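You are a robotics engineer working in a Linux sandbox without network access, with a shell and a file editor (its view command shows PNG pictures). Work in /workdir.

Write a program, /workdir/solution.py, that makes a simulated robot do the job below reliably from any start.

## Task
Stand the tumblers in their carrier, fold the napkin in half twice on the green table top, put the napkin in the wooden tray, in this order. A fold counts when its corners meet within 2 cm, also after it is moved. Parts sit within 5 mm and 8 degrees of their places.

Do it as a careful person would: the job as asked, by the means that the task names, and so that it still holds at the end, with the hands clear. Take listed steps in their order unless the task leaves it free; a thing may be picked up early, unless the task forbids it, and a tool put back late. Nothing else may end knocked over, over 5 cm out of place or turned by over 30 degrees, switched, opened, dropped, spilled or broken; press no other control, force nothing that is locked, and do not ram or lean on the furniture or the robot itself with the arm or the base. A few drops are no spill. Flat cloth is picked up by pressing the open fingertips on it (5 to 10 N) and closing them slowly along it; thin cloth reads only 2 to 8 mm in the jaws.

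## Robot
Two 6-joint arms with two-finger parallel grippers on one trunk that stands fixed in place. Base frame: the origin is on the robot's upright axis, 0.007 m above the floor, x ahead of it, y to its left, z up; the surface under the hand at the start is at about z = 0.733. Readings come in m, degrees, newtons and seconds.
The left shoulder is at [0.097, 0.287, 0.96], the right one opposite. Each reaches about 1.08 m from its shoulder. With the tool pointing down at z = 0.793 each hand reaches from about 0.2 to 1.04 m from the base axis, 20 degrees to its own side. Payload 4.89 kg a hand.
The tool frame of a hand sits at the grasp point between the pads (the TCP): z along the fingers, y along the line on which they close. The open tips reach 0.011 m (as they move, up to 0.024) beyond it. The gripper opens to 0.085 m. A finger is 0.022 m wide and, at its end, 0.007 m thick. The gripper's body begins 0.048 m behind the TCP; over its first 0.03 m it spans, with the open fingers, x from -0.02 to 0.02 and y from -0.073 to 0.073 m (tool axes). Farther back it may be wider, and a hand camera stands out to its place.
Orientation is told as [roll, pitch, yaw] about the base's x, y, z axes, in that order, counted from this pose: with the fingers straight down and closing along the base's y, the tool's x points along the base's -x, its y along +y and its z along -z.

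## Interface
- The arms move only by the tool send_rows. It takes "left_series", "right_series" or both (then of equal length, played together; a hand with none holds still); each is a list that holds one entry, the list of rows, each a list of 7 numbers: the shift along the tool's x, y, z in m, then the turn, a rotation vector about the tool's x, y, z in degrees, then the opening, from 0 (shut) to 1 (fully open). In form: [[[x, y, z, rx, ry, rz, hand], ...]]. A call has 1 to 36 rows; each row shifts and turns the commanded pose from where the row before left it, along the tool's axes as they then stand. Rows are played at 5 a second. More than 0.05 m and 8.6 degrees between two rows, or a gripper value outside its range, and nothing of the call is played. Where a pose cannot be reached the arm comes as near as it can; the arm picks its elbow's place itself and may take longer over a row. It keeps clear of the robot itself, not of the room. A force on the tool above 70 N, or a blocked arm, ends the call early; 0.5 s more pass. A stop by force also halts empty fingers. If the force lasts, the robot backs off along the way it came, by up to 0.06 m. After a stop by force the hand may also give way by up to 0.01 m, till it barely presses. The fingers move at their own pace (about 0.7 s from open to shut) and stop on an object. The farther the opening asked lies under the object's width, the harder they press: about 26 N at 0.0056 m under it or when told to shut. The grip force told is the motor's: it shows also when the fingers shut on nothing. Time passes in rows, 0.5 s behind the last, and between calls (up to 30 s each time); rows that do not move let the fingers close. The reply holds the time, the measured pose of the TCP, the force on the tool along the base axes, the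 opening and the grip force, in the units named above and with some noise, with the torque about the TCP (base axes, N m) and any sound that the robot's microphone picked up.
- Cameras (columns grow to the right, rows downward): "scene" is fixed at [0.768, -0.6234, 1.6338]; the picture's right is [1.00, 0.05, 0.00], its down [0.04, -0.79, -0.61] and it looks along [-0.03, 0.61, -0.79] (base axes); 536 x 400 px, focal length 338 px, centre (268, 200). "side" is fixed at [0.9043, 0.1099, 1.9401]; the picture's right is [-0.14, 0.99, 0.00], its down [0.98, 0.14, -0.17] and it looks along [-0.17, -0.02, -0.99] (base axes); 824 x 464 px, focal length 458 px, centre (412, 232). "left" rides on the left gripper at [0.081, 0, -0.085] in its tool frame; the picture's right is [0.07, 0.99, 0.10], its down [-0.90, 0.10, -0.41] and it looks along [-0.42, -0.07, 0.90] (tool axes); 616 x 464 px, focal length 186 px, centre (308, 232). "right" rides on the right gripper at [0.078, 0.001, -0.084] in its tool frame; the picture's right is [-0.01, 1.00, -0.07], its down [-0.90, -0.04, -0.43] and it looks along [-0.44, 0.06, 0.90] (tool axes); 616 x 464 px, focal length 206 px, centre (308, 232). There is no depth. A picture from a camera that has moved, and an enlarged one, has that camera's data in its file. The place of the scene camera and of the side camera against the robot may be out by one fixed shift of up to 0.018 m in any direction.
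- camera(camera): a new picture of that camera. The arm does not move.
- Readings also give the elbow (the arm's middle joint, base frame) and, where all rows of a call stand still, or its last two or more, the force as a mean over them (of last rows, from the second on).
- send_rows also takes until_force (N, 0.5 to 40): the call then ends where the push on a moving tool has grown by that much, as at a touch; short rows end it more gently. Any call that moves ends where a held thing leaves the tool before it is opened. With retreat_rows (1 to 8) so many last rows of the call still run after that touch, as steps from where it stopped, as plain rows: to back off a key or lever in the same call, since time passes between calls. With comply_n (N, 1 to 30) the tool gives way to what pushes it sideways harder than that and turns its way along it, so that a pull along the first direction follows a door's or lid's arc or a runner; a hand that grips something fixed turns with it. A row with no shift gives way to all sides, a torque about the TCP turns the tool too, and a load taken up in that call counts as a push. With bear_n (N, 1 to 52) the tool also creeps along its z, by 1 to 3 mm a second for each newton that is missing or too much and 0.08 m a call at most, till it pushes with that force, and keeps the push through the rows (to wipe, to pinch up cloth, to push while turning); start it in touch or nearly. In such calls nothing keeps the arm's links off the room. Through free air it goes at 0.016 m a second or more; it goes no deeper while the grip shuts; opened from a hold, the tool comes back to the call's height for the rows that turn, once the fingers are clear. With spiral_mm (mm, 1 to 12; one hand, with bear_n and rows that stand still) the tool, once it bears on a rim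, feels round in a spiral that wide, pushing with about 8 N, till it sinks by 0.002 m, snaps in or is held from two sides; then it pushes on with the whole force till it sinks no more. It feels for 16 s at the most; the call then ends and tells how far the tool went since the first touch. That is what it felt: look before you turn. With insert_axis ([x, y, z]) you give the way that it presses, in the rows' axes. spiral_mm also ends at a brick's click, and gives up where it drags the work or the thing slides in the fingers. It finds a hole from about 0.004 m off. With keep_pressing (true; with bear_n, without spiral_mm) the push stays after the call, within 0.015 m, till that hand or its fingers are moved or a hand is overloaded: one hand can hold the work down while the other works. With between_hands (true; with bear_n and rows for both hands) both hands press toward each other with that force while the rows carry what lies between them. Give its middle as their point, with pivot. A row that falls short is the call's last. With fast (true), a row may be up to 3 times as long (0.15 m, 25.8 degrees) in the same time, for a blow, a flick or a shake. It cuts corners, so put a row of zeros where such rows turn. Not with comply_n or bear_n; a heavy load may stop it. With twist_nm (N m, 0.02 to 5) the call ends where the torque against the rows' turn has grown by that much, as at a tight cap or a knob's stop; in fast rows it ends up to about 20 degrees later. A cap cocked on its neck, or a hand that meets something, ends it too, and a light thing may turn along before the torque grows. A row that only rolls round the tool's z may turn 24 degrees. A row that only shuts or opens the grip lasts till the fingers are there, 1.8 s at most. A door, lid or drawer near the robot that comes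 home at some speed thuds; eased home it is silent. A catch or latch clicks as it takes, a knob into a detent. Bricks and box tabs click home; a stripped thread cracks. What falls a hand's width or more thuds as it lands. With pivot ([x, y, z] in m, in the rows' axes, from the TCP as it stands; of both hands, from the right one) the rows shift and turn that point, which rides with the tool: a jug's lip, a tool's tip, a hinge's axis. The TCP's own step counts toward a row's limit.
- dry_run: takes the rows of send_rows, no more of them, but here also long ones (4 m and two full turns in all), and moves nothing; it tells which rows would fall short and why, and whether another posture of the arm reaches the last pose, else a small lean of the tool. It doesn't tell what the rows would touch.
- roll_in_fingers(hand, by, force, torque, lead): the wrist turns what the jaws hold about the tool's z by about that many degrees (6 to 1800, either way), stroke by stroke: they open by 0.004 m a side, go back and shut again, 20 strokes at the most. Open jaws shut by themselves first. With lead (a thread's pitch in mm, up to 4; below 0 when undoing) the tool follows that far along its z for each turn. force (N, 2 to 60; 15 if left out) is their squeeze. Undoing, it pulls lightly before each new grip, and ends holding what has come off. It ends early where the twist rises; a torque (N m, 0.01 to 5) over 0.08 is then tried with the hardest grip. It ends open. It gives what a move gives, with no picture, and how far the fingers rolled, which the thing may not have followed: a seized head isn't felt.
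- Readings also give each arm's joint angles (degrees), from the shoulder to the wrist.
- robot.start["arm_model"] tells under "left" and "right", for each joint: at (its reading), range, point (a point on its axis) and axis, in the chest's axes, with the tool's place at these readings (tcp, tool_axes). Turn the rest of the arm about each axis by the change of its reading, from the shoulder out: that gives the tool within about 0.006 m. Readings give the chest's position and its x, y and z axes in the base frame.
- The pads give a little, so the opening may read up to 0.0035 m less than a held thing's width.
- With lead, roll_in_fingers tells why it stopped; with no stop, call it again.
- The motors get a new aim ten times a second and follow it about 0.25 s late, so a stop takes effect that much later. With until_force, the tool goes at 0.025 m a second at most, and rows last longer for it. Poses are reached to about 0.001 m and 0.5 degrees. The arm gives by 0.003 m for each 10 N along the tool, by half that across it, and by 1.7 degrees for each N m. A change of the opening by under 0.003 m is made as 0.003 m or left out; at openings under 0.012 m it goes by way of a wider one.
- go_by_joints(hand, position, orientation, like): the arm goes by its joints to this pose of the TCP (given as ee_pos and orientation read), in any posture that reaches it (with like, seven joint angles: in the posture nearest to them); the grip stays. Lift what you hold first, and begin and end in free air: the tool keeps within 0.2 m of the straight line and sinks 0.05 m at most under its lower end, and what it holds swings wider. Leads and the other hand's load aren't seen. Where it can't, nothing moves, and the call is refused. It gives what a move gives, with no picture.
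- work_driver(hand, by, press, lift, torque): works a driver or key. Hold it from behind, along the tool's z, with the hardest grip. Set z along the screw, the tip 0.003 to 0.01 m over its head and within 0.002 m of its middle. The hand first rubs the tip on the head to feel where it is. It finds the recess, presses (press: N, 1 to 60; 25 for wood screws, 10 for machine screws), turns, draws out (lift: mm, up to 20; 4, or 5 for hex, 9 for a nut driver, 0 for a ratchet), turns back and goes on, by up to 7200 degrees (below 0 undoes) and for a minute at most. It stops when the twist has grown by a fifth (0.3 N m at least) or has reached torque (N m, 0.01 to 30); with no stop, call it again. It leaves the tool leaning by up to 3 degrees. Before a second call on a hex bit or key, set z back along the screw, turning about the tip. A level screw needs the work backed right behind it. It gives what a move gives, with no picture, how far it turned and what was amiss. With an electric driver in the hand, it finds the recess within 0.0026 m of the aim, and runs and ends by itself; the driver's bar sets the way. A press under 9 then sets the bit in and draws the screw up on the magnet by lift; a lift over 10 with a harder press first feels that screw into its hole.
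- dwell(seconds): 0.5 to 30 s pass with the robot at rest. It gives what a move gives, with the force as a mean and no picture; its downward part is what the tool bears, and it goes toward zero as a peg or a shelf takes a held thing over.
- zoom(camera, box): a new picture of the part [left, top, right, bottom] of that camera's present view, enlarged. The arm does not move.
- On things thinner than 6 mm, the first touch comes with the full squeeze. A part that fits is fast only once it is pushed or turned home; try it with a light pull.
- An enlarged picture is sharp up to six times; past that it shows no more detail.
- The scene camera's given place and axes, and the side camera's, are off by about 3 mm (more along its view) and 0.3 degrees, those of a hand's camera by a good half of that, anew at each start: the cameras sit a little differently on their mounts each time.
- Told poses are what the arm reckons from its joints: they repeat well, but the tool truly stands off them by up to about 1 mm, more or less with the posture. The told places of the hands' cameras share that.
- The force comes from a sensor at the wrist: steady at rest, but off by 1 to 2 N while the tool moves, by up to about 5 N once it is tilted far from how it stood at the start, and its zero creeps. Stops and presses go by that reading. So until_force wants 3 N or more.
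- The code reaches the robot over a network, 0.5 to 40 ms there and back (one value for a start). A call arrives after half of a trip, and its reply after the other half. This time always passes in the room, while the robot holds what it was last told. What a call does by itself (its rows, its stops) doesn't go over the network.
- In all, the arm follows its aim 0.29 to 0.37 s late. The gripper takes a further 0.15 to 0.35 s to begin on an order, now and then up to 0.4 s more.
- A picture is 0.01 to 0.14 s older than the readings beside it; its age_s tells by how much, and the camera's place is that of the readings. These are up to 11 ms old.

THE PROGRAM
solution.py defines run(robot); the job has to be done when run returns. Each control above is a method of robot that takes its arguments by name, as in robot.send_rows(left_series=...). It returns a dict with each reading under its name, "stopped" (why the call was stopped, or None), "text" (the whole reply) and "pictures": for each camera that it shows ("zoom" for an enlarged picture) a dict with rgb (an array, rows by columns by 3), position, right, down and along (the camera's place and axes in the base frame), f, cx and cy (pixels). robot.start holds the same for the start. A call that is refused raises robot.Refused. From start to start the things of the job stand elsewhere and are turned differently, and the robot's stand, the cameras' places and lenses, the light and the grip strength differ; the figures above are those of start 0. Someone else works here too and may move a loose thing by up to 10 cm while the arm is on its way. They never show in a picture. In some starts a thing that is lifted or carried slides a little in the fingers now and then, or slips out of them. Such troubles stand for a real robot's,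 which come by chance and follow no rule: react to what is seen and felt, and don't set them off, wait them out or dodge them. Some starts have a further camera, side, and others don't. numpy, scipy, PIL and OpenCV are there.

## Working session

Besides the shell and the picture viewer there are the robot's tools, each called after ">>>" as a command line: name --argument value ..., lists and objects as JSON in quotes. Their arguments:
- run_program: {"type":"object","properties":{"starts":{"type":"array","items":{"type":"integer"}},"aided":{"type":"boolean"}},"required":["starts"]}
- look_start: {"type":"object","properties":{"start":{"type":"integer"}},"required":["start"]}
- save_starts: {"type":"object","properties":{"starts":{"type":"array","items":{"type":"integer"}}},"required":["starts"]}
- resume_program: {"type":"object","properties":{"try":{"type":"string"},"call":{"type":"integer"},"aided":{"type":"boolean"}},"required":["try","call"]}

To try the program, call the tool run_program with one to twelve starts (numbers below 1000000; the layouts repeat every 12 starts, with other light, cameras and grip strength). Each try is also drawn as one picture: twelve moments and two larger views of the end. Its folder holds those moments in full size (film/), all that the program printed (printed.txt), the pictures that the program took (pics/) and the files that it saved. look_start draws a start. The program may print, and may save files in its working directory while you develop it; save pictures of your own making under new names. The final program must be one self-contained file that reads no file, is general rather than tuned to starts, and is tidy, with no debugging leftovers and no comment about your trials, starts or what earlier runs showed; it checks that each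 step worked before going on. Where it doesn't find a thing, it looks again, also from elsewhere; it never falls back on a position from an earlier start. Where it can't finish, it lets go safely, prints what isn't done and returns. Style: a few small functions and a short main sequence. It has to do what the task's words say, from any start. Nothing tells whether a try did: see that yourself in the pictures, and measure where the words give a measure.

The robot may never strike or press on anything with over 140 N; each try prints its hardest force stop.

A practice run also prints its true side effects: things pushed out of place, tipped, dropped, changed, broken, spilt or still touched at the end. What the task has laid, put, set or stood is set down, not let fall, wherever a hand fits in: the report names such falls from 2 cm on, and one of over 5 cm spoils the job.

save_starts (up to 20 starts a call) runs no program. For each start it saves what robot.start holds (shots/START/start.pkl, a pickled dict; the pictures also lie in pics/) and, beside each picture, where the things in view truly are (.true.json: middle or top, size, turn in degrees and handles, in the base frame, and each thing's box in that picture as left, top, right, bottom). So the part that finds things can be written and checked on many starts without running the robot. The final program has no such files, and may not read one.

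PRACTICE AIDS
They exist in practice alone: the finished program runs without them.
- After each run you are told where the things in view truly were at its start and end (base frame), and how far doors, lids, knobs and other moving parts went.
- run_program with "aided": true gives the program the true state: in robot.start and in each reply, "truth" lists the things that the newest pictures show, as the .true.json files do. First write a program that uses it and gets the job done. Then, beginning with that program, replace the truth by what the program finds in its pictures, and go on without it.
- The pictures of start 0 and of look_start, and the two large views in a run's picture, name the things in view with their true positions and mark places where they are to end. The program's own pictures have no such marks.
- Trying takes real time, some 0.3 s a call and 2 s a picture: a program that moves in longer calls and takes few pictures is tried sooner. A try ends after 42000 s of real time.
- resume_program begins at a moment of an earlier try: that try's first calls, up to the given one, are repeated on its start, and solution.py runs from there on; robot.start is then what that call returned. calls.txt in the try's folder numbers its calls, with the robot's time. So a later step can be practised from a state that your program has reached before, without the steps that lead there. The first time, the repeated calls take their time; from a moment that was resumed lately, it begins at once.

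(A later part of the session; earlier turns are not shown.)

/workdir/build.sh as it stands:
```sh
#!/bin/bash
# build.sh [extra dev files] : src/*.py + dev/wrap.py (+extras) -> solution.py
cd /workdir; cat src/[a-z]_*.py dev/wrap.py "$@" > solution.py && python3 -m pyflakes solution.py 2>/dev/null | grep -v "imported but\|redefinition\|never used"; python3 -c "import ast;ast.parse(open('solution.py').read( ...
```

```bash
cd /workdir && sed -n 790,1070p solution.py; cat dev/t7.py dev/t6.py; cat m25.py
```

```text
        seat_tumbler(rig, tea, tumbler, by_rim(at(hole, SEAT_Z), tea.carrier.size, hole_yaw, hold, 0.007))
    finally:
        if rig.holds(HAND):
            set_aside(rig, tea, tumbler, hold)


# ---------------------------------------------------------------- the napkin

OVERHANG = 0.024  # how far the cloth is slid over the table's edge
STAND_OFF = 0.005  # from that edge to the fingertips
BITE = OVERHANG - STAND_OFF
INSET = 0.02  # from the cloth's side to the fingers' middle
SLACK = 0.02  # how much larger than its half a folded cloth may look
OFF_CENTRE = 0.0025  # the four layers' middle lies this much nearer the free corners than their outline's
TRAIL, TOW_Z = 0.15, 0.024  # a drawn napkin swivels this far behind a hand that is this high


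def slide(rig, cloth, presses, centre, *steps):
    """Press open fingers on the cloth and move it; each step is its centre's place and its turn."""
    def poses(place, turn, z):
        return {hand: tips(at(place, z) + spin("z", turn) @ at(spot - centre, 0), attitude(yaw + turn), 0.076)
                for hand, (spot, yaw) in presses.items()}

    rig.go(poses(centre, 0, 0.14), poses(centre, 0, 0.035))
    tint = rig.look("right").sample(at(cloth[None, ::7], 0.003))
    if is_green(tint).sum() > 0.1 * np.isfinite(tint[..., 0]).sum():
        raise Trouble("the napkin is no longer where it was")
    free = rig.push(presses)
    rig.move(poses(centre, 0, 0.004), until_force=4)
    for _ in range(5):
        rig.grip(presses, 0.076, rows=3, bear_n=5)
        if min(rig.push(presses) - free) > 2.5:
            break
    z = np.mean([rig.pose(hand).tcp[2] for hand in presses]) - tip_reach(0.076)
    path, last = [], np.array([*centre, 0])
    for place, turn in steps:
        path += list(np.linspace(last, [*place, turn], 2 + int(abs(turn - last[2]) / 7))[1:])
        last = path[-1]
    rig.move(*[poses(point[:2], point[2], z) for point in path], step=0.015, bear_n=5)
    rig.rise(presses, 0.12)


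def see_napkin(rig, lane, height=0.5):
    """The napkin's points, once all of it lies on the table."""
    for _ in range(4):
        cloth = seek(rig, "right", find_napkin, [0.42 * height, lane], height, "napkin")
        if cloth[:, 0].min() > 0:
            return cloth
        middle = cloth.mean(0)
        slide(rig, cloth, {"right": (middle * [1.3, 1], 0)}, middle, (middle + [0.06, 0], 0))
    raise Trouble("the napkin hangs over the table's edge")


def bring_to_edge(rig, cloth, lane):
    """Slide the cloth until its near edge stands out over the table's; returns the y of its two sides."""
    turn = frame_round(cloth).turn
    left, right = (corner(cloth, turn, [-1, side]) for side in (1, -1))
    middle, width, turn = (left + right) / 2, np.linalg.norm(left - right), bearing(left - right) - 90
    spread = {"left": width / 2 - 0.07, "right": 0.07 - width / 2} if width > 0.3 else {"right": 0}
    presses = {hand: (middle + 0.055 * unit(turn) + across * unit(turn + 90), turn) for hand, across in spread.items()}
    slide(rig, cloth, presses, middle, ([-OVERHANG, lane], -turn))
    seen = [find_napkin(rig.look(hand)) for hand in presses]
    if any(cloth is None or cloth[:, 0].min() > -OVERHANG / 2 for cloth in seen):
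        raise Trouble("the napkin does not stand out over the table's edge")
    brims = [cloth[abs(cloth[:, 0] - 0.017) < 0.013, 1] for cloth in seen]
    ys = np.array([brims[0].max(initial=lane), brims[-1].min(initial=lane)])
    if abs(ys - lane - [width / 2, -width / 2]).max() > 0.018:
        raise Trouble("the napkin did not follow the fingers")
    return ys


def pinch(point, yaw, lean, width=0.0, splay=0.0, heading=0.0):
    """A pose with one finger over the other and the lower one's tip at this point."""
    slope = spin("z", heading) @ spin("y", -lean)
    return tips(point + slope[:, 0] * width / 2, slope @ spin("x", splay) @ attitude(yaw), width)


def hem(xs, ys, z, lean, width=0.0):
    """Both hands side by side on the cloth's edge; their wrists spread where that is short."""
    splay = 15 if ys[0] - ys[1] < 0.22 else 0
    return {hand: pinch(np.array([x, y, z]), -90 * side, lean, width, -side * splay)
            for (hand, side), x, y in zip(SIDE.items(), np.broadcast_to(xs, 2), ys)}


def check_hold(rig, hands):
    if not all(rig.holds(hand) for hand in hands):
        raise Trouble("the napkin is not between the fingers")


def take_overhang(rig, held):
    """Scoop up what stands out over the table's edge and shut on it; held(x, z, width) gives the poses."""
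    rig.go(held(-0.035, 0.12, 0.046), held(-0.035, -0.024, 0.046))
    rig.go(held(-STAND_OFF, -0.024, 0.046), held(-STAND_OFF, 0.001, 0.046), step=0.01)
    rig.go(held(-STAND_OFF, 0.001, 0.02), step=0.01)
    shut = held(-STAND_OFF, 0.004, 0)
    rig.move(shut, shut, shut, step=0.01)
    rig.go(held(-STAND_OFF, 0.02, 0))
    check_hold(rig, shut)


def let_go(rig, hands, heading):
    """Open the fingers and draw the lower one out from under the cloth's edge, toward the heading."""
    rig.grip(hands, 0.03, rows=2)
    rig.move({hand: shifted(rig.pose(hand), at(0.02 * unit(heading), 0.012)) for hand in hands}, step=0.008)
    rig.rise(hands, 0.12)


def see_ends(rig, ys, way):
    """The two free corners of the half that lies on the table."""
    check_hold(rig, SIDE)
    seen = [find_napkin(rig.look(hand), grid([0.12 + 0.07 * way, y], [0.065, 0.08], CELL)) for hand, y in zip(SIDE, ys)]
    if any(cloth is None for cloth in seen):
        raise Trouble("the napkin's lower half is not to be seen")
    return np.array([corner(cloth, 0, [way, side]) for cloth, side in zip(seen, SIDE.values())])


def lay_over(rig, ys, way):
    """Lay the raised half on the lying one, which ends ahead (way 1) or toward the robot (way -1)."""
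    for short, z in ((0.04, 0.074), (0.006, 0.015)):
        ends = see_ends(rig, ys, way)
        xs, ys = ends[:, 0] - way * (BITE + short), ys + (ends[:, 1] - ys).mean()
        stages = [hem(xs, ys, z, -way * lean) for lean in range(30, 0, -2)]
        rig.go(first_in_reach(rig, stages), step=0.012)
    let_go(rig, SIDE, 90 - 90 * way)
    park(rig, "left")


def first_fold(rig, ys, length):
    """Lift the napkin so that it hangs smooth, draw its far edge up onto the table and lay the near edge on it."""
    hang, half, crease = length - BITE, length / 2 - BITE, 0.03 + length / 2
    take_overhang(rig, lambda x, z, width: hem(x, ys, z, 55, width))
    way = [(0.06, 0.25), (0.02, hang + 0.03), (-0.06, hang + 0.03), (-0.06, hang - 0.07)]
    rig.go(hem(0.03, ys, 0.09, 45), *[hem(x, ys, z, 30) for x, z in way], step=0.025)
    rig.go(hem(crease + 0.057, ys, half, 30), step=0.02)
    rig.go(hem(crease + 0.015, ys, half - 0.005, 30), hem(crease - 0.24 * half, ys, 0.82 * half, 18), step=0.015)
    lay_over(rig, ys, -1)


def second_fold(rig, ys, length):
    """Raise the strip's near half, drawing the other within reach, and lay it over."""
    half = length / 2 - BITE
    take_overhang(rig, lambda x, z, width: hem(x, ys, z, 55, width))
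    rig.go(hem(-0.08, ys, 0.72 * half, 35), hem(0.04, ys, 0.85 * half, 5), step=0.015)
    lay_over(rig, ys, 1)


def check_quarter(shape, side):
    if shape.sides.max() > side / 2 + SLACK:
        raise Trouble("the napkin's corners do not meet")


def fold_napkin(rig, lane, side):
    """Take the napkin one stage further; true once it is folded twice."""
    cloth = see_napkin(rig, lane)
    shape = frame_round(cloth)
    if len(cloth) * CELL ** 2 < 0.7 * shape.sides.prod() or shape.sides.min() < 0.4 * side:
        raise Trouble("the napkin lies crumpled")
    deep, wide = shape.sides > 0.75 * side
    if wide and shape.sides[0] < side / 2 + SLACK:
        middle = [side / 2 + 0.015, lane]
        slide(rig, cloth, {"right": (shape.centre, shape.turn)}, shape.centre, (middle, 0), (middle, 95 - shape.turn))
    elif deep or wide:
        ys = bring_to_edge(rig, cloth, lane) + [-INSET, INSET]
        (first_fold if wide else second_fold)(rig, ys, side)
    else:
        check_quarter(shape, side)
    return not (deep or wide)


def turn_corners_near(rig, lane):
    """Turn the folded napkin so that its four free corners point at the robot; true once it lies so."""
    cloth = see_napkin(rig, lane, 0.35)
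    square, middle = frame_round(cloth), [0.14, lane]
    if abs(square.turn) > 30:
        return True
    slide(rig, cloth, {"right": (square.centre, 90)}, square.centre, (middle, 0), (middle, -138 - square.turn))


def towing(tail, heading, z, lean=30):
    """The hand at the front corner of a napkin that trails toward the heading and swivels about the tail."""
    return pinch(at(tail - (TRAIL - 0.65 * (z - TOW_Z)) * unit(heading), z), -90, lean, heading=heading)


def diagonal(rig, lane, tray):
    """The heading of the tray's diagonal along which the hand can draw the napkin in most directly."""
    straight = bearing([TRAIL - STAND_OFF, lane] - tray.centre)
    headings = sorted(tray.turn + np.array([-45, 45, 135]), key=lambda heading: abs(heading - straight))
    ends = [towing(tray.centre + 0.05 * unit(heading), heading, TOW_Z, 15) for heading in headings]
    return headings[np.argmax([rig.reaches("right", pose) for pose in ends])]


def way_into(rig, tail, end, heading):
    """Stages that draw the napkin over the tray's rim until its tail lies at the end, toward the heading."""
    t = (1 - unit(np.arange(6, 181, 6))[:, 0]) / 2
    track = interpolate.CubicHermiteSpline([0, 1], [tail, end], [-0.15 * unit(0), -0.2 * unit(heading)])
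    way = zip(track(t), bearing(-track(t, 1).T), TOW_Z + 0.065 * abs(np.sin(np.pi * t)) ** 0.7)
    return [first_in_reach(rig, [{"right": towing(*point, lean)} for lean in range(35, -20, -2)]) for point in way]


def carry_to_tray(rig, lane, tray, heading):
    """Take the napkin by its four free corners and draw it, lying flat, into the tray."""
    cloth = see_napkin(rig, lane, 0.35)
    square = frame_round(cloth)
    tip = min((corner(cloth, square.turn, [-1, side]) - square.centre for side in (1, -1)), key=lambda tip: tip[0])
    ahead, turn = np.linalg.norm(tip) - 0.031, wrap(180 - bearing(tip))
    slide(rig, cloth, {"right": (square.centre, -turn)}, square.centre, ([ahead - STAND_OFF, lane], turn))
    take_overhang(rig, lambda x, z, width: {"right": pinch(np.array([x, lane, z]), -90, 55, width)})
    end = tray.centre + (TRAIL - ahead + 0.016) * unit(heading)
    rig.go(*way_into(rig, [TRAIL - STAND_OFF, lane], end, heading), step=0.015)
    let_go(rig, ["right"], heading + 180)


def put_in_tray(rig, lane, side):
    """Take the napkin to the tray, or straighten it there; true once it lies in its middle."""
    for within in (0.002, 0.002, 0.003, 0.004):
        tray = seek(rig, "right", find_tray, [0.27, lane - 0.37], 0.45, "tray")
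        cloth, heading = find_napkin(rig.look("right"), tray=tray), diagonal(rig, lane, tray)
        if cloth is None or not near([cloth.mean(0)], tray.centre, 0.15):
            return carry_to_tray(rig, lane, tray, heading)
        square = frame_round(cloth)
        middle, askew = square.centre - OFF_CENTRE * unit(heading), wrap(tray.turn - square.turn, 90)
        if abs(askew) < 5 and near([middle], tray.centre, within):
            check_quarter(square, side)
            return True
        slide(rig, cloth, {"right": (middle, 0)}, middle, (tray.centre, askew))
    raise Trouble("the napkin is not in the tray's middle")


# ---------------------------------------------------------------- the job

def free_hands(rig):
    """Set down on the table whatever is still held, open the fingers and park the hands."""
    held = {hand: rig.pose(hand) for hand in SIDE if rig.holds(hand)}
    if held:
        rig.rise(held, 0.06)
        rig.move({hand: shifted(rig.pose(hand), [max(0.04 - pose.tcp[0], 0), 0, 0]) for hand, pose in held.items()})
        rig.move({hand: shifted(rig.pose(hand), UP * -rig.pose(hand).tcp[2]) for hand in held}, until_force=5)
        rig.grip(held, min(max(map(rig.gap, held)) + 0.02, OPEN), rows=2)
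    park(rig, *SIDE)


def persist(rig, step, *known):
    """Repeat a step, which begins by looking, until it finds its work done; then park the hands."""
    failures = 0
    for _ in range(24):
        try:
            if step(rig, *known):
                return park(rig, *SIDE)
            failures = 0
        except (Trouble, rig.robot.Refused) as trouble:
            failures += 1
            if failures == 5:
                raise
            print(f"Looking again, because {trouble}.")
            free_hands(rig)
    raise Trouble("repeated tries did not help")


def run(robot):
    rig, undone = Rig(robot), ["the tumblers", "the folds", "the napkin in the tray"]
    try:
        find_table(rig)
        park(rig, "right")
        persist(rig, stand_tumbler, [])
        undone.pop(0)
        lane = seek(rig, "right", find_lane, [0.22, 0], 0.6, "napkin")
        side = frame_round(see_napkin(rig, lane, 0.58)).sides.min()
        persist(rig, fold_napkin, lane, side)
        undone.pop(0)
        persist(rig, turn_corners_near, lane)
        persist(rig, put_in_tray, lane, side)
    except (Trouble, robot.Refused) as trouble:
        print(f"Not done, because {trouble}: {', '.join(undone)}.")
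        free_hands(rig)

# ---- experiment: tumblers only, fingers opened on purpose during some carries
_carry=carry; COUNT=[0]; RNG=[]
def carry(rig, way, step=0.03):
    if len(way)>3 and sys._getframe(1).f_code.co_name=='seat_tumbler':
        COUNT[0]+=1; g=RNG[0]
        if COUNT[0] in RNG[1]:
            i=int(g.integers(2,len(way)-1)); tilt=Rotation.from_rotvec(at(unit(g.uniform(0,360)),0)*g.uniform(5,20),degrees=True).as_matrix()
            log('MADE SLIP',i,len(way),way[i].tcp)
            w=way[:i-1]+[way[i-1]._replace(axes=tilt@way[i-1].axes),way[i]._replace(axes=tilt@way[i].axes,width=0.07),way[i+1]._replace(axes=tilt@way[i+1].axes,width=0.07)]
            rig.move(*[{HAND:rig.within_reach(HAND,p)} for p in w],step=step)
            raise Trouble('made')
    _carry(rig,way,step)
def print(*a,file=None,flush=False,_p=print):
    if file or 'because made' not in str(a): _p(*[str(x)[:70] if not file else x for x in a],file=file,flush=True)
def _run(robot):
    g=np.random.default_rng(int(robot.start['pictures']['left']['f']*1000)); RNG[:]=[g,set(g.choice(np.arange(1,7),2,replace=False))]
    rig=Rig(robot); find_table(rig); park(rig,'right'); persist(rig,stand_tumbler,[])

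# ---- experiment: vantages; push the carrier 10 cm away, then do the tumblers
def _run(robot):
    rig=Rig(robot); find_table(rig); park(rig,'right')
    for offset, higher in (([0, 0], 0), ([0.08, -0.1], 0.05), ([-0.04, 0.12], 0.05)):
        p=vantage(rig,HAND,np.add([0.24,0.36],offset),0.58+higher)
        try: rig.travel(HAND,p)
        except Trouble as t: print('vantage',offset,p.tcp,rig.pose(HAND).tcp,t)
    tea=seek(rig, HAND, find_tea_set, [0.24, 0.36], 0.58, "tea set")
    slide_carrier(rig,tea.carrier,np.array(tea.carrier[:2])+0.1*unit(-15))
    persist(rig,stand_tumbler,[],[])
import numpy as np, itertools
D={
236:([0.939,0.375],86,[[0.886,0.409],[0.942,0.436],[0.881,0.346],[0.933,0.313],[0.989,0.341],[0.994,0.401]],[0.906,-0.37],[[0.942,-0.477,0.744],[0.942,-0.481,0.742],[0.945,-0.481,0.742],[0.934,-0.475,0.746]],[0.904,-0.365],-116),
237:([0.967,0.445],-25,[[0.971,0.382],[0.911,0.472],[0.914,0.408],[1.018,0.481],[0.963,0.506],[1.024,0.416]],[0.811,-0.241],[[0.9,-0.314,0.754],[0.902,-0.316,0.753],[0.901,-0.315,0.752],[0.896,-0.315,0.757]],[0.809,-0.239],-85),
238:([0.922,0.419],24,[[0.981,0.444],[0.863,0.392],[0.871,0.456],[0.928,0.481],[0.971,0.381],[0.914,0.357]],[0.877,-0.324],[[0.914,-0.436,0.753],[0.91,-0.439,0.752],[0.916,-0.438,0.751],[0.909,-0.435,0.756]],[0.877,-0.323],-117),
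239:([0.896,0.374],116,[[0.858,0.319],[0.866,0.435],[0.828,0.379],[0.925,0.315],[0.964,0.371],[0.932,0.43]],[0.855,-0.329],[[0.921,-0.421,0.745],[0.923,-0.425,0.744],[0.924,-0.426,0.743],[0.915,-0.424,0.747]],[0.854,-0.327],-100),
240:([0.946,0.452],-45,[[0.93,0.391],[0.99,0.408],[0.962,0.512],[1.008,0.468],[0.902,0.497],[0.884,0.437]],[0.809,-0.298],[[0.866,-0.397,0.74],[0.872,-0.397,0.739],[0.873,-0.402,0.738],[0.862,-0.397,0.742]],[0.808,-0.297],-103),
241:([0.914,0.455],-90,[[0.915,0.392],[0.858,0.424],[0.969,0.488],[0.968,0.424],[0.859,0.488],[0.914,0.517]],[0.838,-0.251],[[0.76,-0.336,0.756],[0.76,-0.341,0.755],[0.76,-0.341,0.754],[0.758,-0.333,0.759]],[0.843,-0.249],-88),
242:([0.897,0.402],95,[[0.903,0.335],[0.837,0.431],[0.842,0.363],[0.958,0.373],[0.952,0.441],[0.891,0.468]],[0.895,-0.297],[[0.871,-0.411,0.753],[0.869,-0.411,0.752],[0.869,-0.413,0.751],[0.869,-0.409,0.756]],[0.897,-0.291],-57),
243:([0.892,0.334],-178,[[0.861,0.278],[0.859,0.386],[0.828,0.333],[0.923,0.282],[0.955,0.336],[0.921,0.387]],[0.857,-0.318],[[0.788,-0.411,0.743],[0.788,-0.413,0.742],[0.789,-0.415,0.741],[0.787,-0.405,0.745]],[0.859,-0.317],-82),
244:([0.889,0.508],-154,[[0.883,0.445],[0.831,0.48],[0.835,0.544],[0.941,0.471],[0.893,0.57],[0.944,0.535]],[0.814,-0.23],[[0.847,-0.342,0.743],[0.843,-0.345,0.742],[0.844,-0.344,0.741],[0.84,-0.343,0.745]],[0.815,-0.228],-120),
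245:([0.939,0.169],-67,[[0.964,0.113],[0.878,0.177],[0.903,0.12],[0.978,0.217],[1.002,0.16],[0.915,0.227]],[0.836,-0.527],[[0.781,-0.629,0.746],[0.782,-0.634,0.745],[0.782,-0.634,0.744],[0.779,-0.625,0.747]],[0.837,-0.527],-74),
246:([0.96,0.389],-152,[[0.961,0.461],[0.895,0.356],[0.898,0.428],[0.956,0.32],[1.018,0.352],[1.023,0.422]],[0.843,-0.392],[[0.919,-0.474,0.743],[0.924,-0.472,0.742],[0.924,-0.472,0.741],[0.918,-0.472,0.745]],[0.842,-0.39],-90),
247:([0.941,0.332],147,[[0.882,0.369],[0.945,0.4],[0.879,0.302],[0.937,0.265],[0.999,0.363],[0.998,0.295]],[0.878,-0.515],[[0.864,-0.628,0.739],[0.863,-0.631,0.738],[0.865,-0.631,0.737],[0.861,-0.627,0.741]],[0.878,-0.514],-53),
}
def report(D):
  for s,(c,t,T,n,C,tr,tt) in D.items():
    c,T,n,C,tr=map(np.array,(c,T,n,C,tr)); r=np.linalg.norm(T-c,axis=1).mean()
    a=np.radians(t+np.arange(0,360,60)); H=c+r*np.c_[np.cos(a),np.sin(a)]
    e=np.linalg.norm(T[:,None]-H,axis=2).min(1).max()
    sp=max(np.linalg.norm(p-q) for p,q in itertools.combinations(C,2))
    d=C[:,:2].mean(0)-n; ang=(np.degrees(np.arctan2(d[1],d[0]))-45-tt+45)%90-45; u=d/np.linalg.norm(d)
    print(s,'tumbler<=%.1fmm'%(e*1e3),'corners %.1fmm'%(sp*1e3),'centre %.1fmm'%(np.linalg.norm(n-tr)*1e3),'(to free corner %.1f, across %.1f)'%((n-tr)@u*1e3,(n-tr)@[-u[1],u[0]]*1e3),'xy',((n-tr)*1e3).round(),'turn %.1f'%ang)
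if __name__=='__main__': report(D)
```

```bash
cd /workdir && sed -i "s/sys._getframe(1).f_code.co_name=='seat_tumbler'/sys._getframe(2).f_code.co_name=='seat_tumbler'/" dev/t7.py && ./build.sh dev/t7.py && cat dev/wrap.py && cat q4.py q5.py
```

```text
# ======================= dev wrapper =======================
import pickle, time, traceback, sys
np.set_printoptions(precision=4,suppress=True,linewidth=220)
LOG=open('log.txt','w')
def log(*a): print(*a,file=LOG,flush=True)
class Spy:
    def __init__(s,r): s.r=r; s.start=r.start; s.Refused=r.Refused; s.truth=r.start.get('truth'); s.n=0
    def __getattr__(s,name):
        f=getattr(s.r,name)
        def g(**kw):
            t=time.time(); rep=f(**kw); s.n+=1
            if rep.get('truth'): s.truth=rep['truth']
            who='/'.join([x.name for x in traceback.extract_stack()[:-1] if x.name not in ('move','go','run','<module>','<listcomp>','<dictcomp>','<lambda>','attempt') and 'solution' in x.filename][-3:])
            if name=='send_rows':
                extra=[l for l in rep['text'].split('\n') if not l.startswith(('time','left_','right_','chest')) and 'joints allow' not in l]
                hs=[h for h in SIDE if h+'_series' in kw]
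                log('#%d t%.1f r%.1f'%(s.n,rep['time'],time.time()-t),who,{k:v for k,v in kw.items() if 'series' not in k} or '',*['%s %s F%s w%.4f'%(h[0],RIG[0].local(rep[h+'_ee_pos']),rep[h+'_force'],rep[h+'_grip_width']) for h in hs],('STOP '+str(rep['stopped'])) if rep['stopped'] else '',extra or '')
            return rep
        return g
RIG=[]; VIEWS=[]; TAG=['']
_init=Rig.__init__
def _i(s,robot): _init(s,robot); RIG[:]=[s]
Rig.__init__=_i
_look=Rig.view
def true(name):
    rig=RIG[0]; out=[]
    for t in rig.robot.truth or []:
        if t['name']==name:
            t=dict(t)
            for k in ('centre','top','own_corners'):
                if k in t: t[k]=rig.local(t[k])
            if 'yaw' in t: t['yaw']-=bearing(rig.axes[:,0])
            out.append(t)
    return out
def _l(s,hand,shot):
    v=_look(s,hand,shot); n=s.robot.n; cv2.imwrite('v%03d.png'%n,shot['rgb'][:,:,::-1])
    who=[x.name for x in traceback.extract_stack()[:-1] if x.name[0] not in '<_' and x.name!='look' and 'solution' in x.filename][-3:]
    VIEWS.append(dict(n=n,tag=TAG[0],zoom=shot['f']>s.robot.start['pictures'][hand]['f']*1.05,hand=hand,who=who,place=v.place,axes=v.axes,f=v.f,centre=v.centre,origin=s.origin.copy(),frame=s.axes.copy(),pose=tuple(s.pose(hand)),gap=s.gap(hand),
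        truth={k:true(k) for k in ('napkin','steel tea tumbler','tumbler carrier','wooden tray','green table top')}))
    pickle.dump(VIEWS,open('views.pkl','wb'))
    nap=true('napkin')
    log('#%d LOOK'%n,hand,*who,('NAP '+str((nap[0]['own_corners']*1000).round().astype(int).tolist())) if nap and 'tumbler' not in str(who) else '')
    return v
Rig.view=_l
def NOTE(*a): log('NOTE',*[str(x).replace('np.float64','').replace('array','') for x in a])
SNAPS=True
def SNAP(tag,y,x=0.12,rad=0.3):
    rig=RIG[0]; r=rig.robot
    if not (SNAPS and r.truth): return
    cam='scene' if tag in('hang','half') or 'side' not in r.start['pictures'] else 'side'
    c=r.start['pictures'][cam]; d=rig.origin+rig.axes@[x,y,0.06]-c['position']; z=d@c['along']
    u=c['cx']+c['f']*(d@c['right'])/z; v=c['cy']+c['f']*(d@c['down'])/z; q=c['f']*rad/z; H,W=c['rgb'].shape[:2]
    rep=r.zoom(camera=cam,box=[int(max(0,u-q)),int(max(0,v-q*.75)),int(min(W,u+q)),int(min(H,v+q*.75))])
    cv2.imwrite('d%03d_%s.jpg'%(r.n,tag),rep['pictures']['zoom']['rgb'][:,:,::-1]); nap=true('napkin')
    log('#%d SNAP'%r.n,tag,('NAP '+str((nap[0]['own_corners']*1000).round().astype(int).tolist())) if nap else '')
_run=run
def run(robot):
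    try: _run(Spy(robot))
    except Exception as e:
        log(traceback.format_exc()); print('ERR',repr(e))
from vlib import *
import re,sys
for d in sorted(glob.glob('runs/%s*'%sys.argv[1])):
    V=[v for v in views(d) if v['who'][-2:]==['stand_tumbler','seek'] and not v['zoom']]; n=0; print(d[-3:],end=': ')
    for l in open(d+'/log.txt'):
        m=re.match(r'#(\d+)',l); n=int(m[1]) if m else n
        if l.startswith('MADE') or (m and 'left the tool' in l):
            p=np.array(re.search(r'\[([^\]]*)\]',l)[1].split(),float)
            a=[v for v in V if v['n']<=n][-1]; b=[v for v in V if v['n']>n][:1]
            if not b: continue
            A=[t['centre'] for t in a['truth']['steel tea tumbler']]
            new=[t for t in b[0]['truth']['steel tea tumbler'] if min(np.linalg.norm(t['centre']-c) for c in A)>0.012]
            print('%s z%.2f@(%.2f,%.2f)->'%('M' if l.startswith('MADE') else 'N',p[2],*p[:2]),' '.join('FLOOR' if t['centre'][2]<0 else 'd%.2f/t%d%s'%(np.linalg.norm(t['centre'][:2]-p[:2]),t.get('tilt',0),'/high' if t['centre'][2]>0.046 else '') for t in new) or 'GONE',end=' | ')
    print()
from vlib import *
import re,sys
S=code()
for d in sorted(glob.glob('runs/%s*'%sys.argv[1])):
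    V={v['n']:v for v in views(d)}; cur=None
    def flush():
        if cur: print(d[-3:],*cur)
    for l in open(d+'/log.txt'):
        m=re.match(r'#(\d+)',l)
        if not m: continue
        n=int(m[1])
        if 'LOOK' in l and 'see_tumbler' in l and V[n]['zoom']: last=V[n]
        if 'LOOK' in l and 'persist stand_tumbler seek' in l: flush(); cur=None
        if 'right_tumbler' in l and 'LOOK' not in l:
            p=np.array(re.search(r' l \[([^\]]*)\]',l)[1].split(),float); w=float(re.search(r' w([\d.]+)',l)[1])
            if 'travel' in l:
                t=min(last['truth']['steel tea tumbler'],key=lambda t:np.linalg.norm(t['centre'][:2]-p[:2]))
                cur=['#%d t%d z%.0f'%(n,t.get('tilt',0),t['centre'][2]*1e3)]; first=True
            elif cur is not None:
                name=l.split()[3].split('/')[-1]; name={'grip':'shut' if 'shut_on' in l else None,'carry':None if 'lower' in l and 'STOP' not in l else 'c','lower':'low','rise':'rise'}.get(name)
                if name=='shut' and first: cur.append('e(%.0f,%.0f)'%tuple((p[:2]-t['centre'][:2])*1e3)); first=False
                if name: cur.append('%s%s:%.0f%s'%(name,'%.0f'%(p[2]*1e3) if name in('shut','low') else '',w*1e3,' LOST' if 'left the tool' in l else ''))
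    flush()
```

>>> run_program --starts '[206,208,210,212,213,215,248,249]' --aided true

```text
start 206: the program ran to its end; ended at 303 s after 179 calls; force stops 0; side effects: none; picture: runs/029_start206/film.png
truly, at the start (base frame, m): tumbler carrier middle [0.897, 0.402, 0.806], turned 96.0 degrees; steel tea tumbler middle [0.632, 0.297, 0.782], turned 51.0 degrees; steel tea tumbler middle [0.633, 0.41, 0.782], turned -87.0 degrees; steel tea tumbler middle [0.596, 0.617, 0.782], turned -85.0 degrees; steel tea tumbler middle [0.712, 0.308, 0.782], turned 178.0 degrees; steel tea tumbler middle [0.717, 0.458, 0.782], turned -83.0 degrees; steel tea tumbler middle [0.707, 0.575, 0.782], turned 101.0 degrees; napkin middle [0.817, 0.068, 0.747], its own corners [[0.622, 0.226, 0.747], [0.655, -0.125, 0.747], [1.011, -0.091, 0.747], [0.978, 0.26, 0.747]], 100% lying open; green table top top [0.944, 0.088, 0.746], turned -85.0 degrees; tea tray top [0.897, -0.291, 0.751], turned -57.0 degrees
truly, at the end (base frame, m): tumbler carrier middle [0.897, 0.402, 0.806], turned 96.0 degrees; steel tea tumbler middle [0.835, 0.43, 0.786], turned -105.0 degrees; steel tea tumbler middle [0.843, 0.363, 0.786], turned 122.0 degrees; steel tea tumbler middle [0.89, 0.47, 0.786], turned -127.0 degrees; steel tea tumbler middle [0.951, 0.442, 0.786], turned 77.0 degrees; steel tea tumbler middle [0.958, 0.375, 0.786], turned 32.0 degrees; steel tea tumbler middle [0.904, 0.337, 0.786], turned 143.0 degrees; napkin middle [0.817, 0.068, 0.747], its own corners [[0.622, 0.226, 0.747], [0.655, -0.125, 0.747], [1.011, -0.091, 0.747], [0.978, 0.26, 0.747]], 100% lying open; green table top top [0.944, 0.088, 0.746], turned -85.0 degrees;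 tea tray top [0.897, -0.291, 0.751], turned -57.0 degrees

start 208: the program ran to its end; ended at 353 s after 218 calls; force stops 0; side effects: none; picture: runs/029_start208/film.png
truly, at the start (base frame, m): tumbler carrier middle [0.889, 0.51, 0.793], turned -154.0 degrees; steel tea tumbler middle [0.633, 0.362, 0.771], turned 144.0 degrees; steel tea tumbler middle [0.612, 0.457, 0.771], turned -107.0 degrees; steel tea tumbler middle [0.6, 0.536, 0.771], turned -78.0 degrees; steel tea tumbler middle [0.736, 0.363, 0.771], turned -72.0 degrees; steel tea tumbler middle [0.691, 0.477, 0.771], turned 61.0 degrees; steel tea tumbler middle [0.727, 0.593, 0.771], turned -2.0 degrees; napkin middle [0.88, 0.134, 0.737], its own corners [[0.688, 0.294, 0.737], [0.717, -0.057, 0.737], [1.073, -0.026, 0.737], [1.043, 0.325, 0.737]], 100% lying open; green table top top [0.941, 0.15, 0.736], turned -86.0 degrees; tea tray top [0.815, -0.229, 0.741], turned -120.0 degrees
truly, at the end (base frame, m): tumbler carrier middle [0.948, 0.486, 0.793], turned -156.0 degrees; steel tea tumbler middle [0.954, 0.55, 0.775], turned 91.0 degrees; steel tea tumbler middle [0.941, 0.424, 0.775], turned -46.0 degrees; steel tea tumbler middle [0.896, 0.524, 0.775], turned -76.0 degrees; steel tea tumbler middle [1.006, 0.512, 0.775], turned -91.0 degrees; steel tea tumbler middle [0.998, 0.449, 0.775], turned -180.0 degrees; steel tea tumbler middle [0.89, 0.461, 0.775], turned -85.0 degrees; napkin middle [0.88, 0.134, 0.737], its own corners [[0.688, 0.294, 0.737], [0.717, -0.057, 0.737], [1.073, -0.026, 0.737], [1.043, 0.325, 0.737]], 100% lying open; green table top top [0.941, 0.15, 0.736], turned -86.0 degrees; tea tray top [0.815, -0.229, 0.741], turned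 -120.0 degrees; wooden tray middle [0.815, -0.229, 0.746], turned -120.0 degrees
Looking again, because the carrier is no longer where it was.
Looking again, because stopped in row 6 (left hand): the held thing le
Looking again, because the tumbler slipped from the fingers.

start 210: the program ran to its end; ended at 289 s after 180 calls; force stops 0; side effects: none; picture: runs/029_start210/film.png
truly, at the start (base frame, m): tumbler carrier middle [0.96, 0.389, 0.8], turned -152.0 degrees; steel tea tumbler middle [0.759, 0.203, 0.775], turned -69.0 degrees; steel tea tumbler middle [0.623, 0.185, 0.775], turned -136.0 degrees; steel tea tumbler middle [0.599, 0.406, 0.775], turned 142.0 degrees; steel tea tumbler middle [0.609, 0.304, 0.775], turned -80.0 degrees; steel tea tumbler middle [0.741, 0.301, 0.775], turned -28.0 degrees; steel tea tumbler middle [0.707, 0.477, 0.775], turned -39.0 degrees; napkin middle [0.836, -0.034, 0.737], its own corners [[0.642, 0.124, 0.737], [0.674, -0.226, 0.737], [1.03, -0.194, 0.737], [0.997, 0.157, 0.737]], 99% lying open; green table top top [0.935, -0.022, 0.736], turned -87.0 degrees; tea tray top [0.842, -0.39, 0.741], turned -90.0 degrees
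truly, at the end (base frame, m): tumbler carrier middle [0.96, 0.39, 0.8], turned -153.0 degrees; steel tea tumbler middle [0.897, 0.359, 0.779], turned 63.0 degrees; steel tea tumbler middle [0.957, 0.321, 0.779], turned -106.0 degrees; steel tea tumbler middle [0.9, 0.43, 0.779], turned 173.0 degrees; steel tea tumbler middle [0.964, 0.463, 0.779], turned -122.0 degrees; steel tea tumbler middle [1.02, 0.352, 0.779], turned 91.0 degrees; steel tea tumbler middle [1.024, 0.424, 0.779], turned -48.0 degrees; napkin middle [0.836, -0.034, 0.737], its own corners [[0.642, 0.124, 0.737], [0.674, -0.226, 0.737], [1.03, -0.194, 0.737], [0.997, 0.157, 0.737]], 99% lying open; green table top top [0.935, -0.022, 0.736], turned -87.0 degrees; tea tray top [0.842, -0.39, 0.741], turned -90.0 degrees; wooden tray middle [0.842, -0.39, 0.747], turned -90.0 degrees

start 212: the program ran to its end; ended at 358 s after 250 calls; force stops 0; side effects: none; picture: runs/029_start212/film.png
truly, at the start (base frame, m): tumbler carrier middle [0.942, 0.376, 0.793], turned 86.0 degrees; steel tea tumbler middle [0.692, 0.306, 0.77], turned -13.0 degrees; steel tea tumbler middle [0.774, 0.495, 0.77], turned -135.0 degrees; steel tea tumbler middle [0.652, 0.426, 0.77], turned 81.0 degrees; steel tea tumbler middle [0.77, 0.232, 0.77], turned -125.0 degrees; steel tea tumbler middle [0.777, 0.334, 0.77], turned 173.0 degrees; steel tea tumbler middle [0.783, 0.413, 0.77], turned -83.0 degrees; napkin middle [0.883, 0.004, 0.737], its own corners [[0.692, 0.165, 0.737], [0.718, -0.186, 0.737], [1.075, -0.159, 0.737], [1.047, 0.193, 0.737]], 100% lying open; green table top top [1.003, 0.013, 0.736], turned -86.0 degrees; tea tray top [0.904, -0.365, 0.741], turned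 -116.0 degrees
truly, at the end (base frame, m): tumbler carrier middle [0.941, 0.375, 0.793], turned 86.0 degrees; steel tea tumbler middle [0.944, 0.439, 0.774], turned -61.0 degrees; steel tea tumbler middle [1.219, 1.208, 0.02], turned 43.0 degrees; steel tea tumbler middle [0.937, 0.311, 0.774], turned 118.0 degrees; steel tea tumbler middle [0.888, 0.41, 0.774], turned -112.0 degrees; steel tea tumbler middle [0.994, 0.339, 0.774], turned -72.0 degrees; steel tea tumbler middle [0.996, 0.403, 0.774], turned -128.0 degrees; napkin middle [0.883, 0.004, 0.737], its own corners [[0.692, 0.165, 0.737], [0.718, -0.186, 0.737], [1.075, -0.159, 0.737], [1.047, 0.193, 0.737]], 100% lying open; green table top top [1.003, 0.013, 0.736], turned -86.0 degrees; tea tray top [0.904, -0.365, 0.741], turned -116.0 degrees
Looking again, because the tumbler is no longer where it was.
Looking again, because the whole tea set is not to be seen.
Looking again, because a hand did not get to its place.
Looking again, because a hand did not get to its place.
Looking again, because the tumbler is not to be seen.
ERR Trouble('the tumbler is not to be seen')

start 213: the program ran to its end; ended at 329 s after 200 calls; force stops 0; side effects: none; picture: runs/029_start213/film.png
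truly, at the start (base frame, m): tumbler carrier middle [0.967, 0.445, 0.803], turned -25.0 degrees; steel tea tumbler middle [0.643, 0.311, 0.781], turned 165.0 degrees; steel tea tumbler middle [0.606, 0.411, 0.781], turned 111.0 degrees; steel tea tumbler middle [0.602, 0.532, 0.781], turned -131.0 degrees; steel tea tumbler middle [0.785, 0.324, 0.781], turned -82.0 degrees; steel tea tumbler middle [0.666, 0.569, 0.781], turned -8.0 degrees; steel tea tumbler middle [0.778, 0.464, 0.781], turned -12.0 degrees; napkin middle [0.815, 0.099, 0.749], its own corners [[0.639, 0.258, 0.747], [0.666, -0.094, 0.747], [0.797, -0.003, 0.747], [0.995, 0.277, 0.76]], 82% lying open; green table top top [0.95, 0.106, 0.746], turned -86.0 degrees; tea tray top [0.809, -0.239, 0.751], turned -85.0 degrees; wooden tray middle [0.809, -0.239, 0.757], turned -85.0 degrees
truly, at the end (base frame, m): tumbler carrier middle [0.96, 0.448, 0.803], turned -25.0 degrees; steel tea tumbler middle [0.964, 0.387, 0.784], turned -158.0 degrees; steel tea tumbler middle [0.906, 0.413, 0.784], turned 94.0 degrees; steel tea tumbler middle [0.953, 0.511, 0.784], turned -165.0 degrees; steel tea tumbler middle [1.01, 0.484, 0.784], turned -46.0 degrees; steel tea tumbler middle [0.902, 0.476, 0.784], turned -15.0 degrees; steel tea tumbler middle [1.015, 0.422, 0.784], turned -10.0 degrees; napkin middle [0.815, 0.099, 0.749], its own corners [[0.639, 0.258, 0.747], [0.666, -0.094, 0.747], [0.797, -0.003, 0.747], [0.995, 0.277, 0.76]], 82% lying open; green table top top [0.95, 0.106, 0.746], turned -86.0 degrees; tea tray top [0.809, -0.239, 0.751], turned -85.0 degrees; wooden tray middle [0.809, -0.239, 0.757], turned -85.0 degrees

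start 215: the program ran to its end; ended at 359 s after 222 calls; force stops 0; side effects: none; picture: runs/029_start215/film.png
truly, at the start (base frame, m): tumbler carrier middle [0.898, 0.373, 0.797], turned 117.0 degrees; steel tea tumbler middle [0.604, 0.285, 0.774], turned -103.0 degrees; steel tea tumbler middle [0.612, 0.395, 0.774], turned -90.0 degrees; steel tea tumbler middle [0.599, 0.562, 0.774], turned -41.0 degrees; steel tea tumbler middle [0.708, 0.284, 0.774], turned -93.0 degrees; steel tea tumbler middle [0.752, 0.415, 0.774], turned -116.0 degrees; steel tea tumbler middle [0.75, 0.54, 0.774], turned -15.0 degrees; napkin middle [0.806, 0.069, 0.738], its own corners [[0.608, 0.222, 0.738], [0.65, -0.128, 0.738], [1.005, -0.085, 0.738], [0.962, 0.265, 0.738]], 100% lying open; green table top top [0.925, 0.084, 0.737], turned -83.0 degrees; tea tray top [0.854, -0.327, 0.742], turned -100.0 degrees
truly, at the end (base frame, m): tumbler carrier middle [0.898, 0.373, 0.797], turned 117.0 degrees; steel tea tumbler middle [0.859, 0.317, 0.778], turned -103.0 degrees; steel tea tumbler middle [0.866, 0.432, 0.778], turned -108.0 degrees; steel tea tumbler middle [0.83, 0.378, 0.778], turned 17.0 degrees; steel tea tumbler middle [0.926, 0.314, 0.778], turned -34.0 degrees; steel tea tumbler middle [0.963, 0.369, 0.778], turned 65.0 degrees; steel tea tumbler middle [0.935, 0.429, 0.778], turned -15.0 degrees; napkin middle [0.806, 0.069, 0.738], its own corners [[0.608, 0.222, 0.738], [0.65, -0.128, 0.738], [1.005, -0.085, 0.738], [0.962, 0.265, 0.738]], 100% lying open; green table top top [0.925, 0.084, 0.737], turned -83.0 degrees; tea tray top [0.854, -0.327, 0.742], turned -100.0 degrees; wooden tray middle [0.854, -0.327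, 0.748], turned -100.0 degrees
Looking again, because the tumbler did not go into its hole.

start 248: the program ran to its end; ended at 296 s after 179 calls; force stops 0; side effects: none; picture: runs/029_start248/film.png
truly, at the start (base frame, m): tumbler carrier middle [0.942, 0.376, 0.793], turned 86.0 degrees; steel tea tumbler middle [0.692, 0.306, 0.77], turned -13.0 degrees; steel tea tumbler middle [0.774, 0.495, 0.77], turned -135.0 degrees; steel tea tumbler middle [0.652, 0.426, 0.77], turned 81.0 degrees; steel tea tumbler middle [0.77, 0.232, 0.77], turned -125.0 degrees; steel tea tumbler middle [0.777, 0.334, 0.77], turned 173.0 degrees; steel tea tumbler middle [0.783, 0.413, 0.77], turned -83.0 degrees; napkin middle [0.883, 0.004, 0.737], its own corners [[0.692, 0.165, 0.737], [0.718, -0.186, 0.737], [1.075, -0.159, 0.737], [1.047, 0.193, 0.737]], 100% lying open; green table top top [1.003, 0.013, 0.736], turned -86.0 degrees; tea tray top [0.904, -0.365, 0.741], turned -116.0 degrees
truly, at the end (base frame, m): tumbler carrier middle [0.942, 0.376, 0.793], turned 86.0 degrees; steel tea tumbler middle [0.939, 0.313, 0.774], turned 23.0 degrees; steel tea tumbler middle [0.947, 0.44, 0.774], turned 172.0 degrees; steel tea tumbler middle [0.888, 0.348, 0.774], turned 55.0 degrees; steel tea tumbler middle [0.996, 0.341, 0.774], turned -5.0 degrees; steel tea tumbler middle [1.0, 0.404, 0.774], turned 163.0 degrees; steel tea tumbler middle [0.891, 0.411, 0.774], turned -140.0 degrees; napkin middle [0.883, 0.004, 0.737], its own corners [[0.692, 0.165, 0.737], [0.718, -0.186, 0.737], [1.075, -0.159, 0.737], [1.047, 0.193, 0.737]], 100% lying open; green table top top [1.003, 0.013, 0.736], turned -86.0 degrees; tea tray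 top [0.904, -0.365, 0.741], turned -116.0 degrees

start 249: the program ran to its end; ended at 292 s after 179 calls; force stops 0; side effects: none; picture: runs/029_start249/film.png
truly, at the start (base frame, m): tumbler carrier middle [0.967, 0.445, 0.803], turned -25.0 degrees; steel tea tumbler middle [0.643, 0.311, 0.781], turned 165.0 degrees; steel tea tumbler middle [0.606, 0.411, 0.781], turned 111.0 degrees; steel tea tumbler middle [0.602, 0.532, 0.781], turned -131.0 degrees; steel tea tumbler middle [0.785, 0.323, 0.781], turned -82.0 degrees; steel tea tumbler middle [0.666, 0.569, 0.781], turned -8.0 degrees; steel tea tumbler middle [0.778, 0.464, 0.781], turned -12.0 degrees; napkin middle [0.815, 0.099, 0.749], its own corners [[0.639, 0.258, 0.747], [0.666, -0.094, 0.747], [0.797, -0.003, 0.747], [0.995, 0.277, 0.76]], 82% lying open; green table top top [0.95, 0.105, 0.746], turned -86.0 degrees; tea tray top [0.809, -0.239, 0.751], turned -85.0 degrees
truly, at the end (base frame, m): tumbler carrier middle [0.971, 0.442, 0.803], turned -25.0 degrees; steel tea tumbler middle [0.976, 0.378, 0.784], turned -165.0 degrees; steel tea tumbler middle [0.92, 0.405, 0.784], turned -151.0 degrees; steel tea tumbler middle [0.915, 0.468, 0.784], turned -92.0 degrees; steel tea tumbler middle [1.023, 0.477, 0.784], turned -72.0 degrees; steel tea tumbler middle [0.967, 0.503, 0.784], turned -43.0 degrees; steel tea tumbler middle [1.028, 0.415, 0.784], turned -7.0 degrees; napkin middle [0.815, 0.099, 0.749], its own corners [[0.639, 0.258, 0.747], [0.666, -0.094, 0.747], [0.797, -0.003, 0.747], [0.995, 0.277, 0.76]], 82% lying open; green table top top [0.95, 0.105, 0.746], turned -86.0 degrees; tea tray top [0.809, -0.239, 0.751], turned -85.0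 degrees; wooden tray middle [0.809, -0.239, 0.757], turned -85.0 degrees
```

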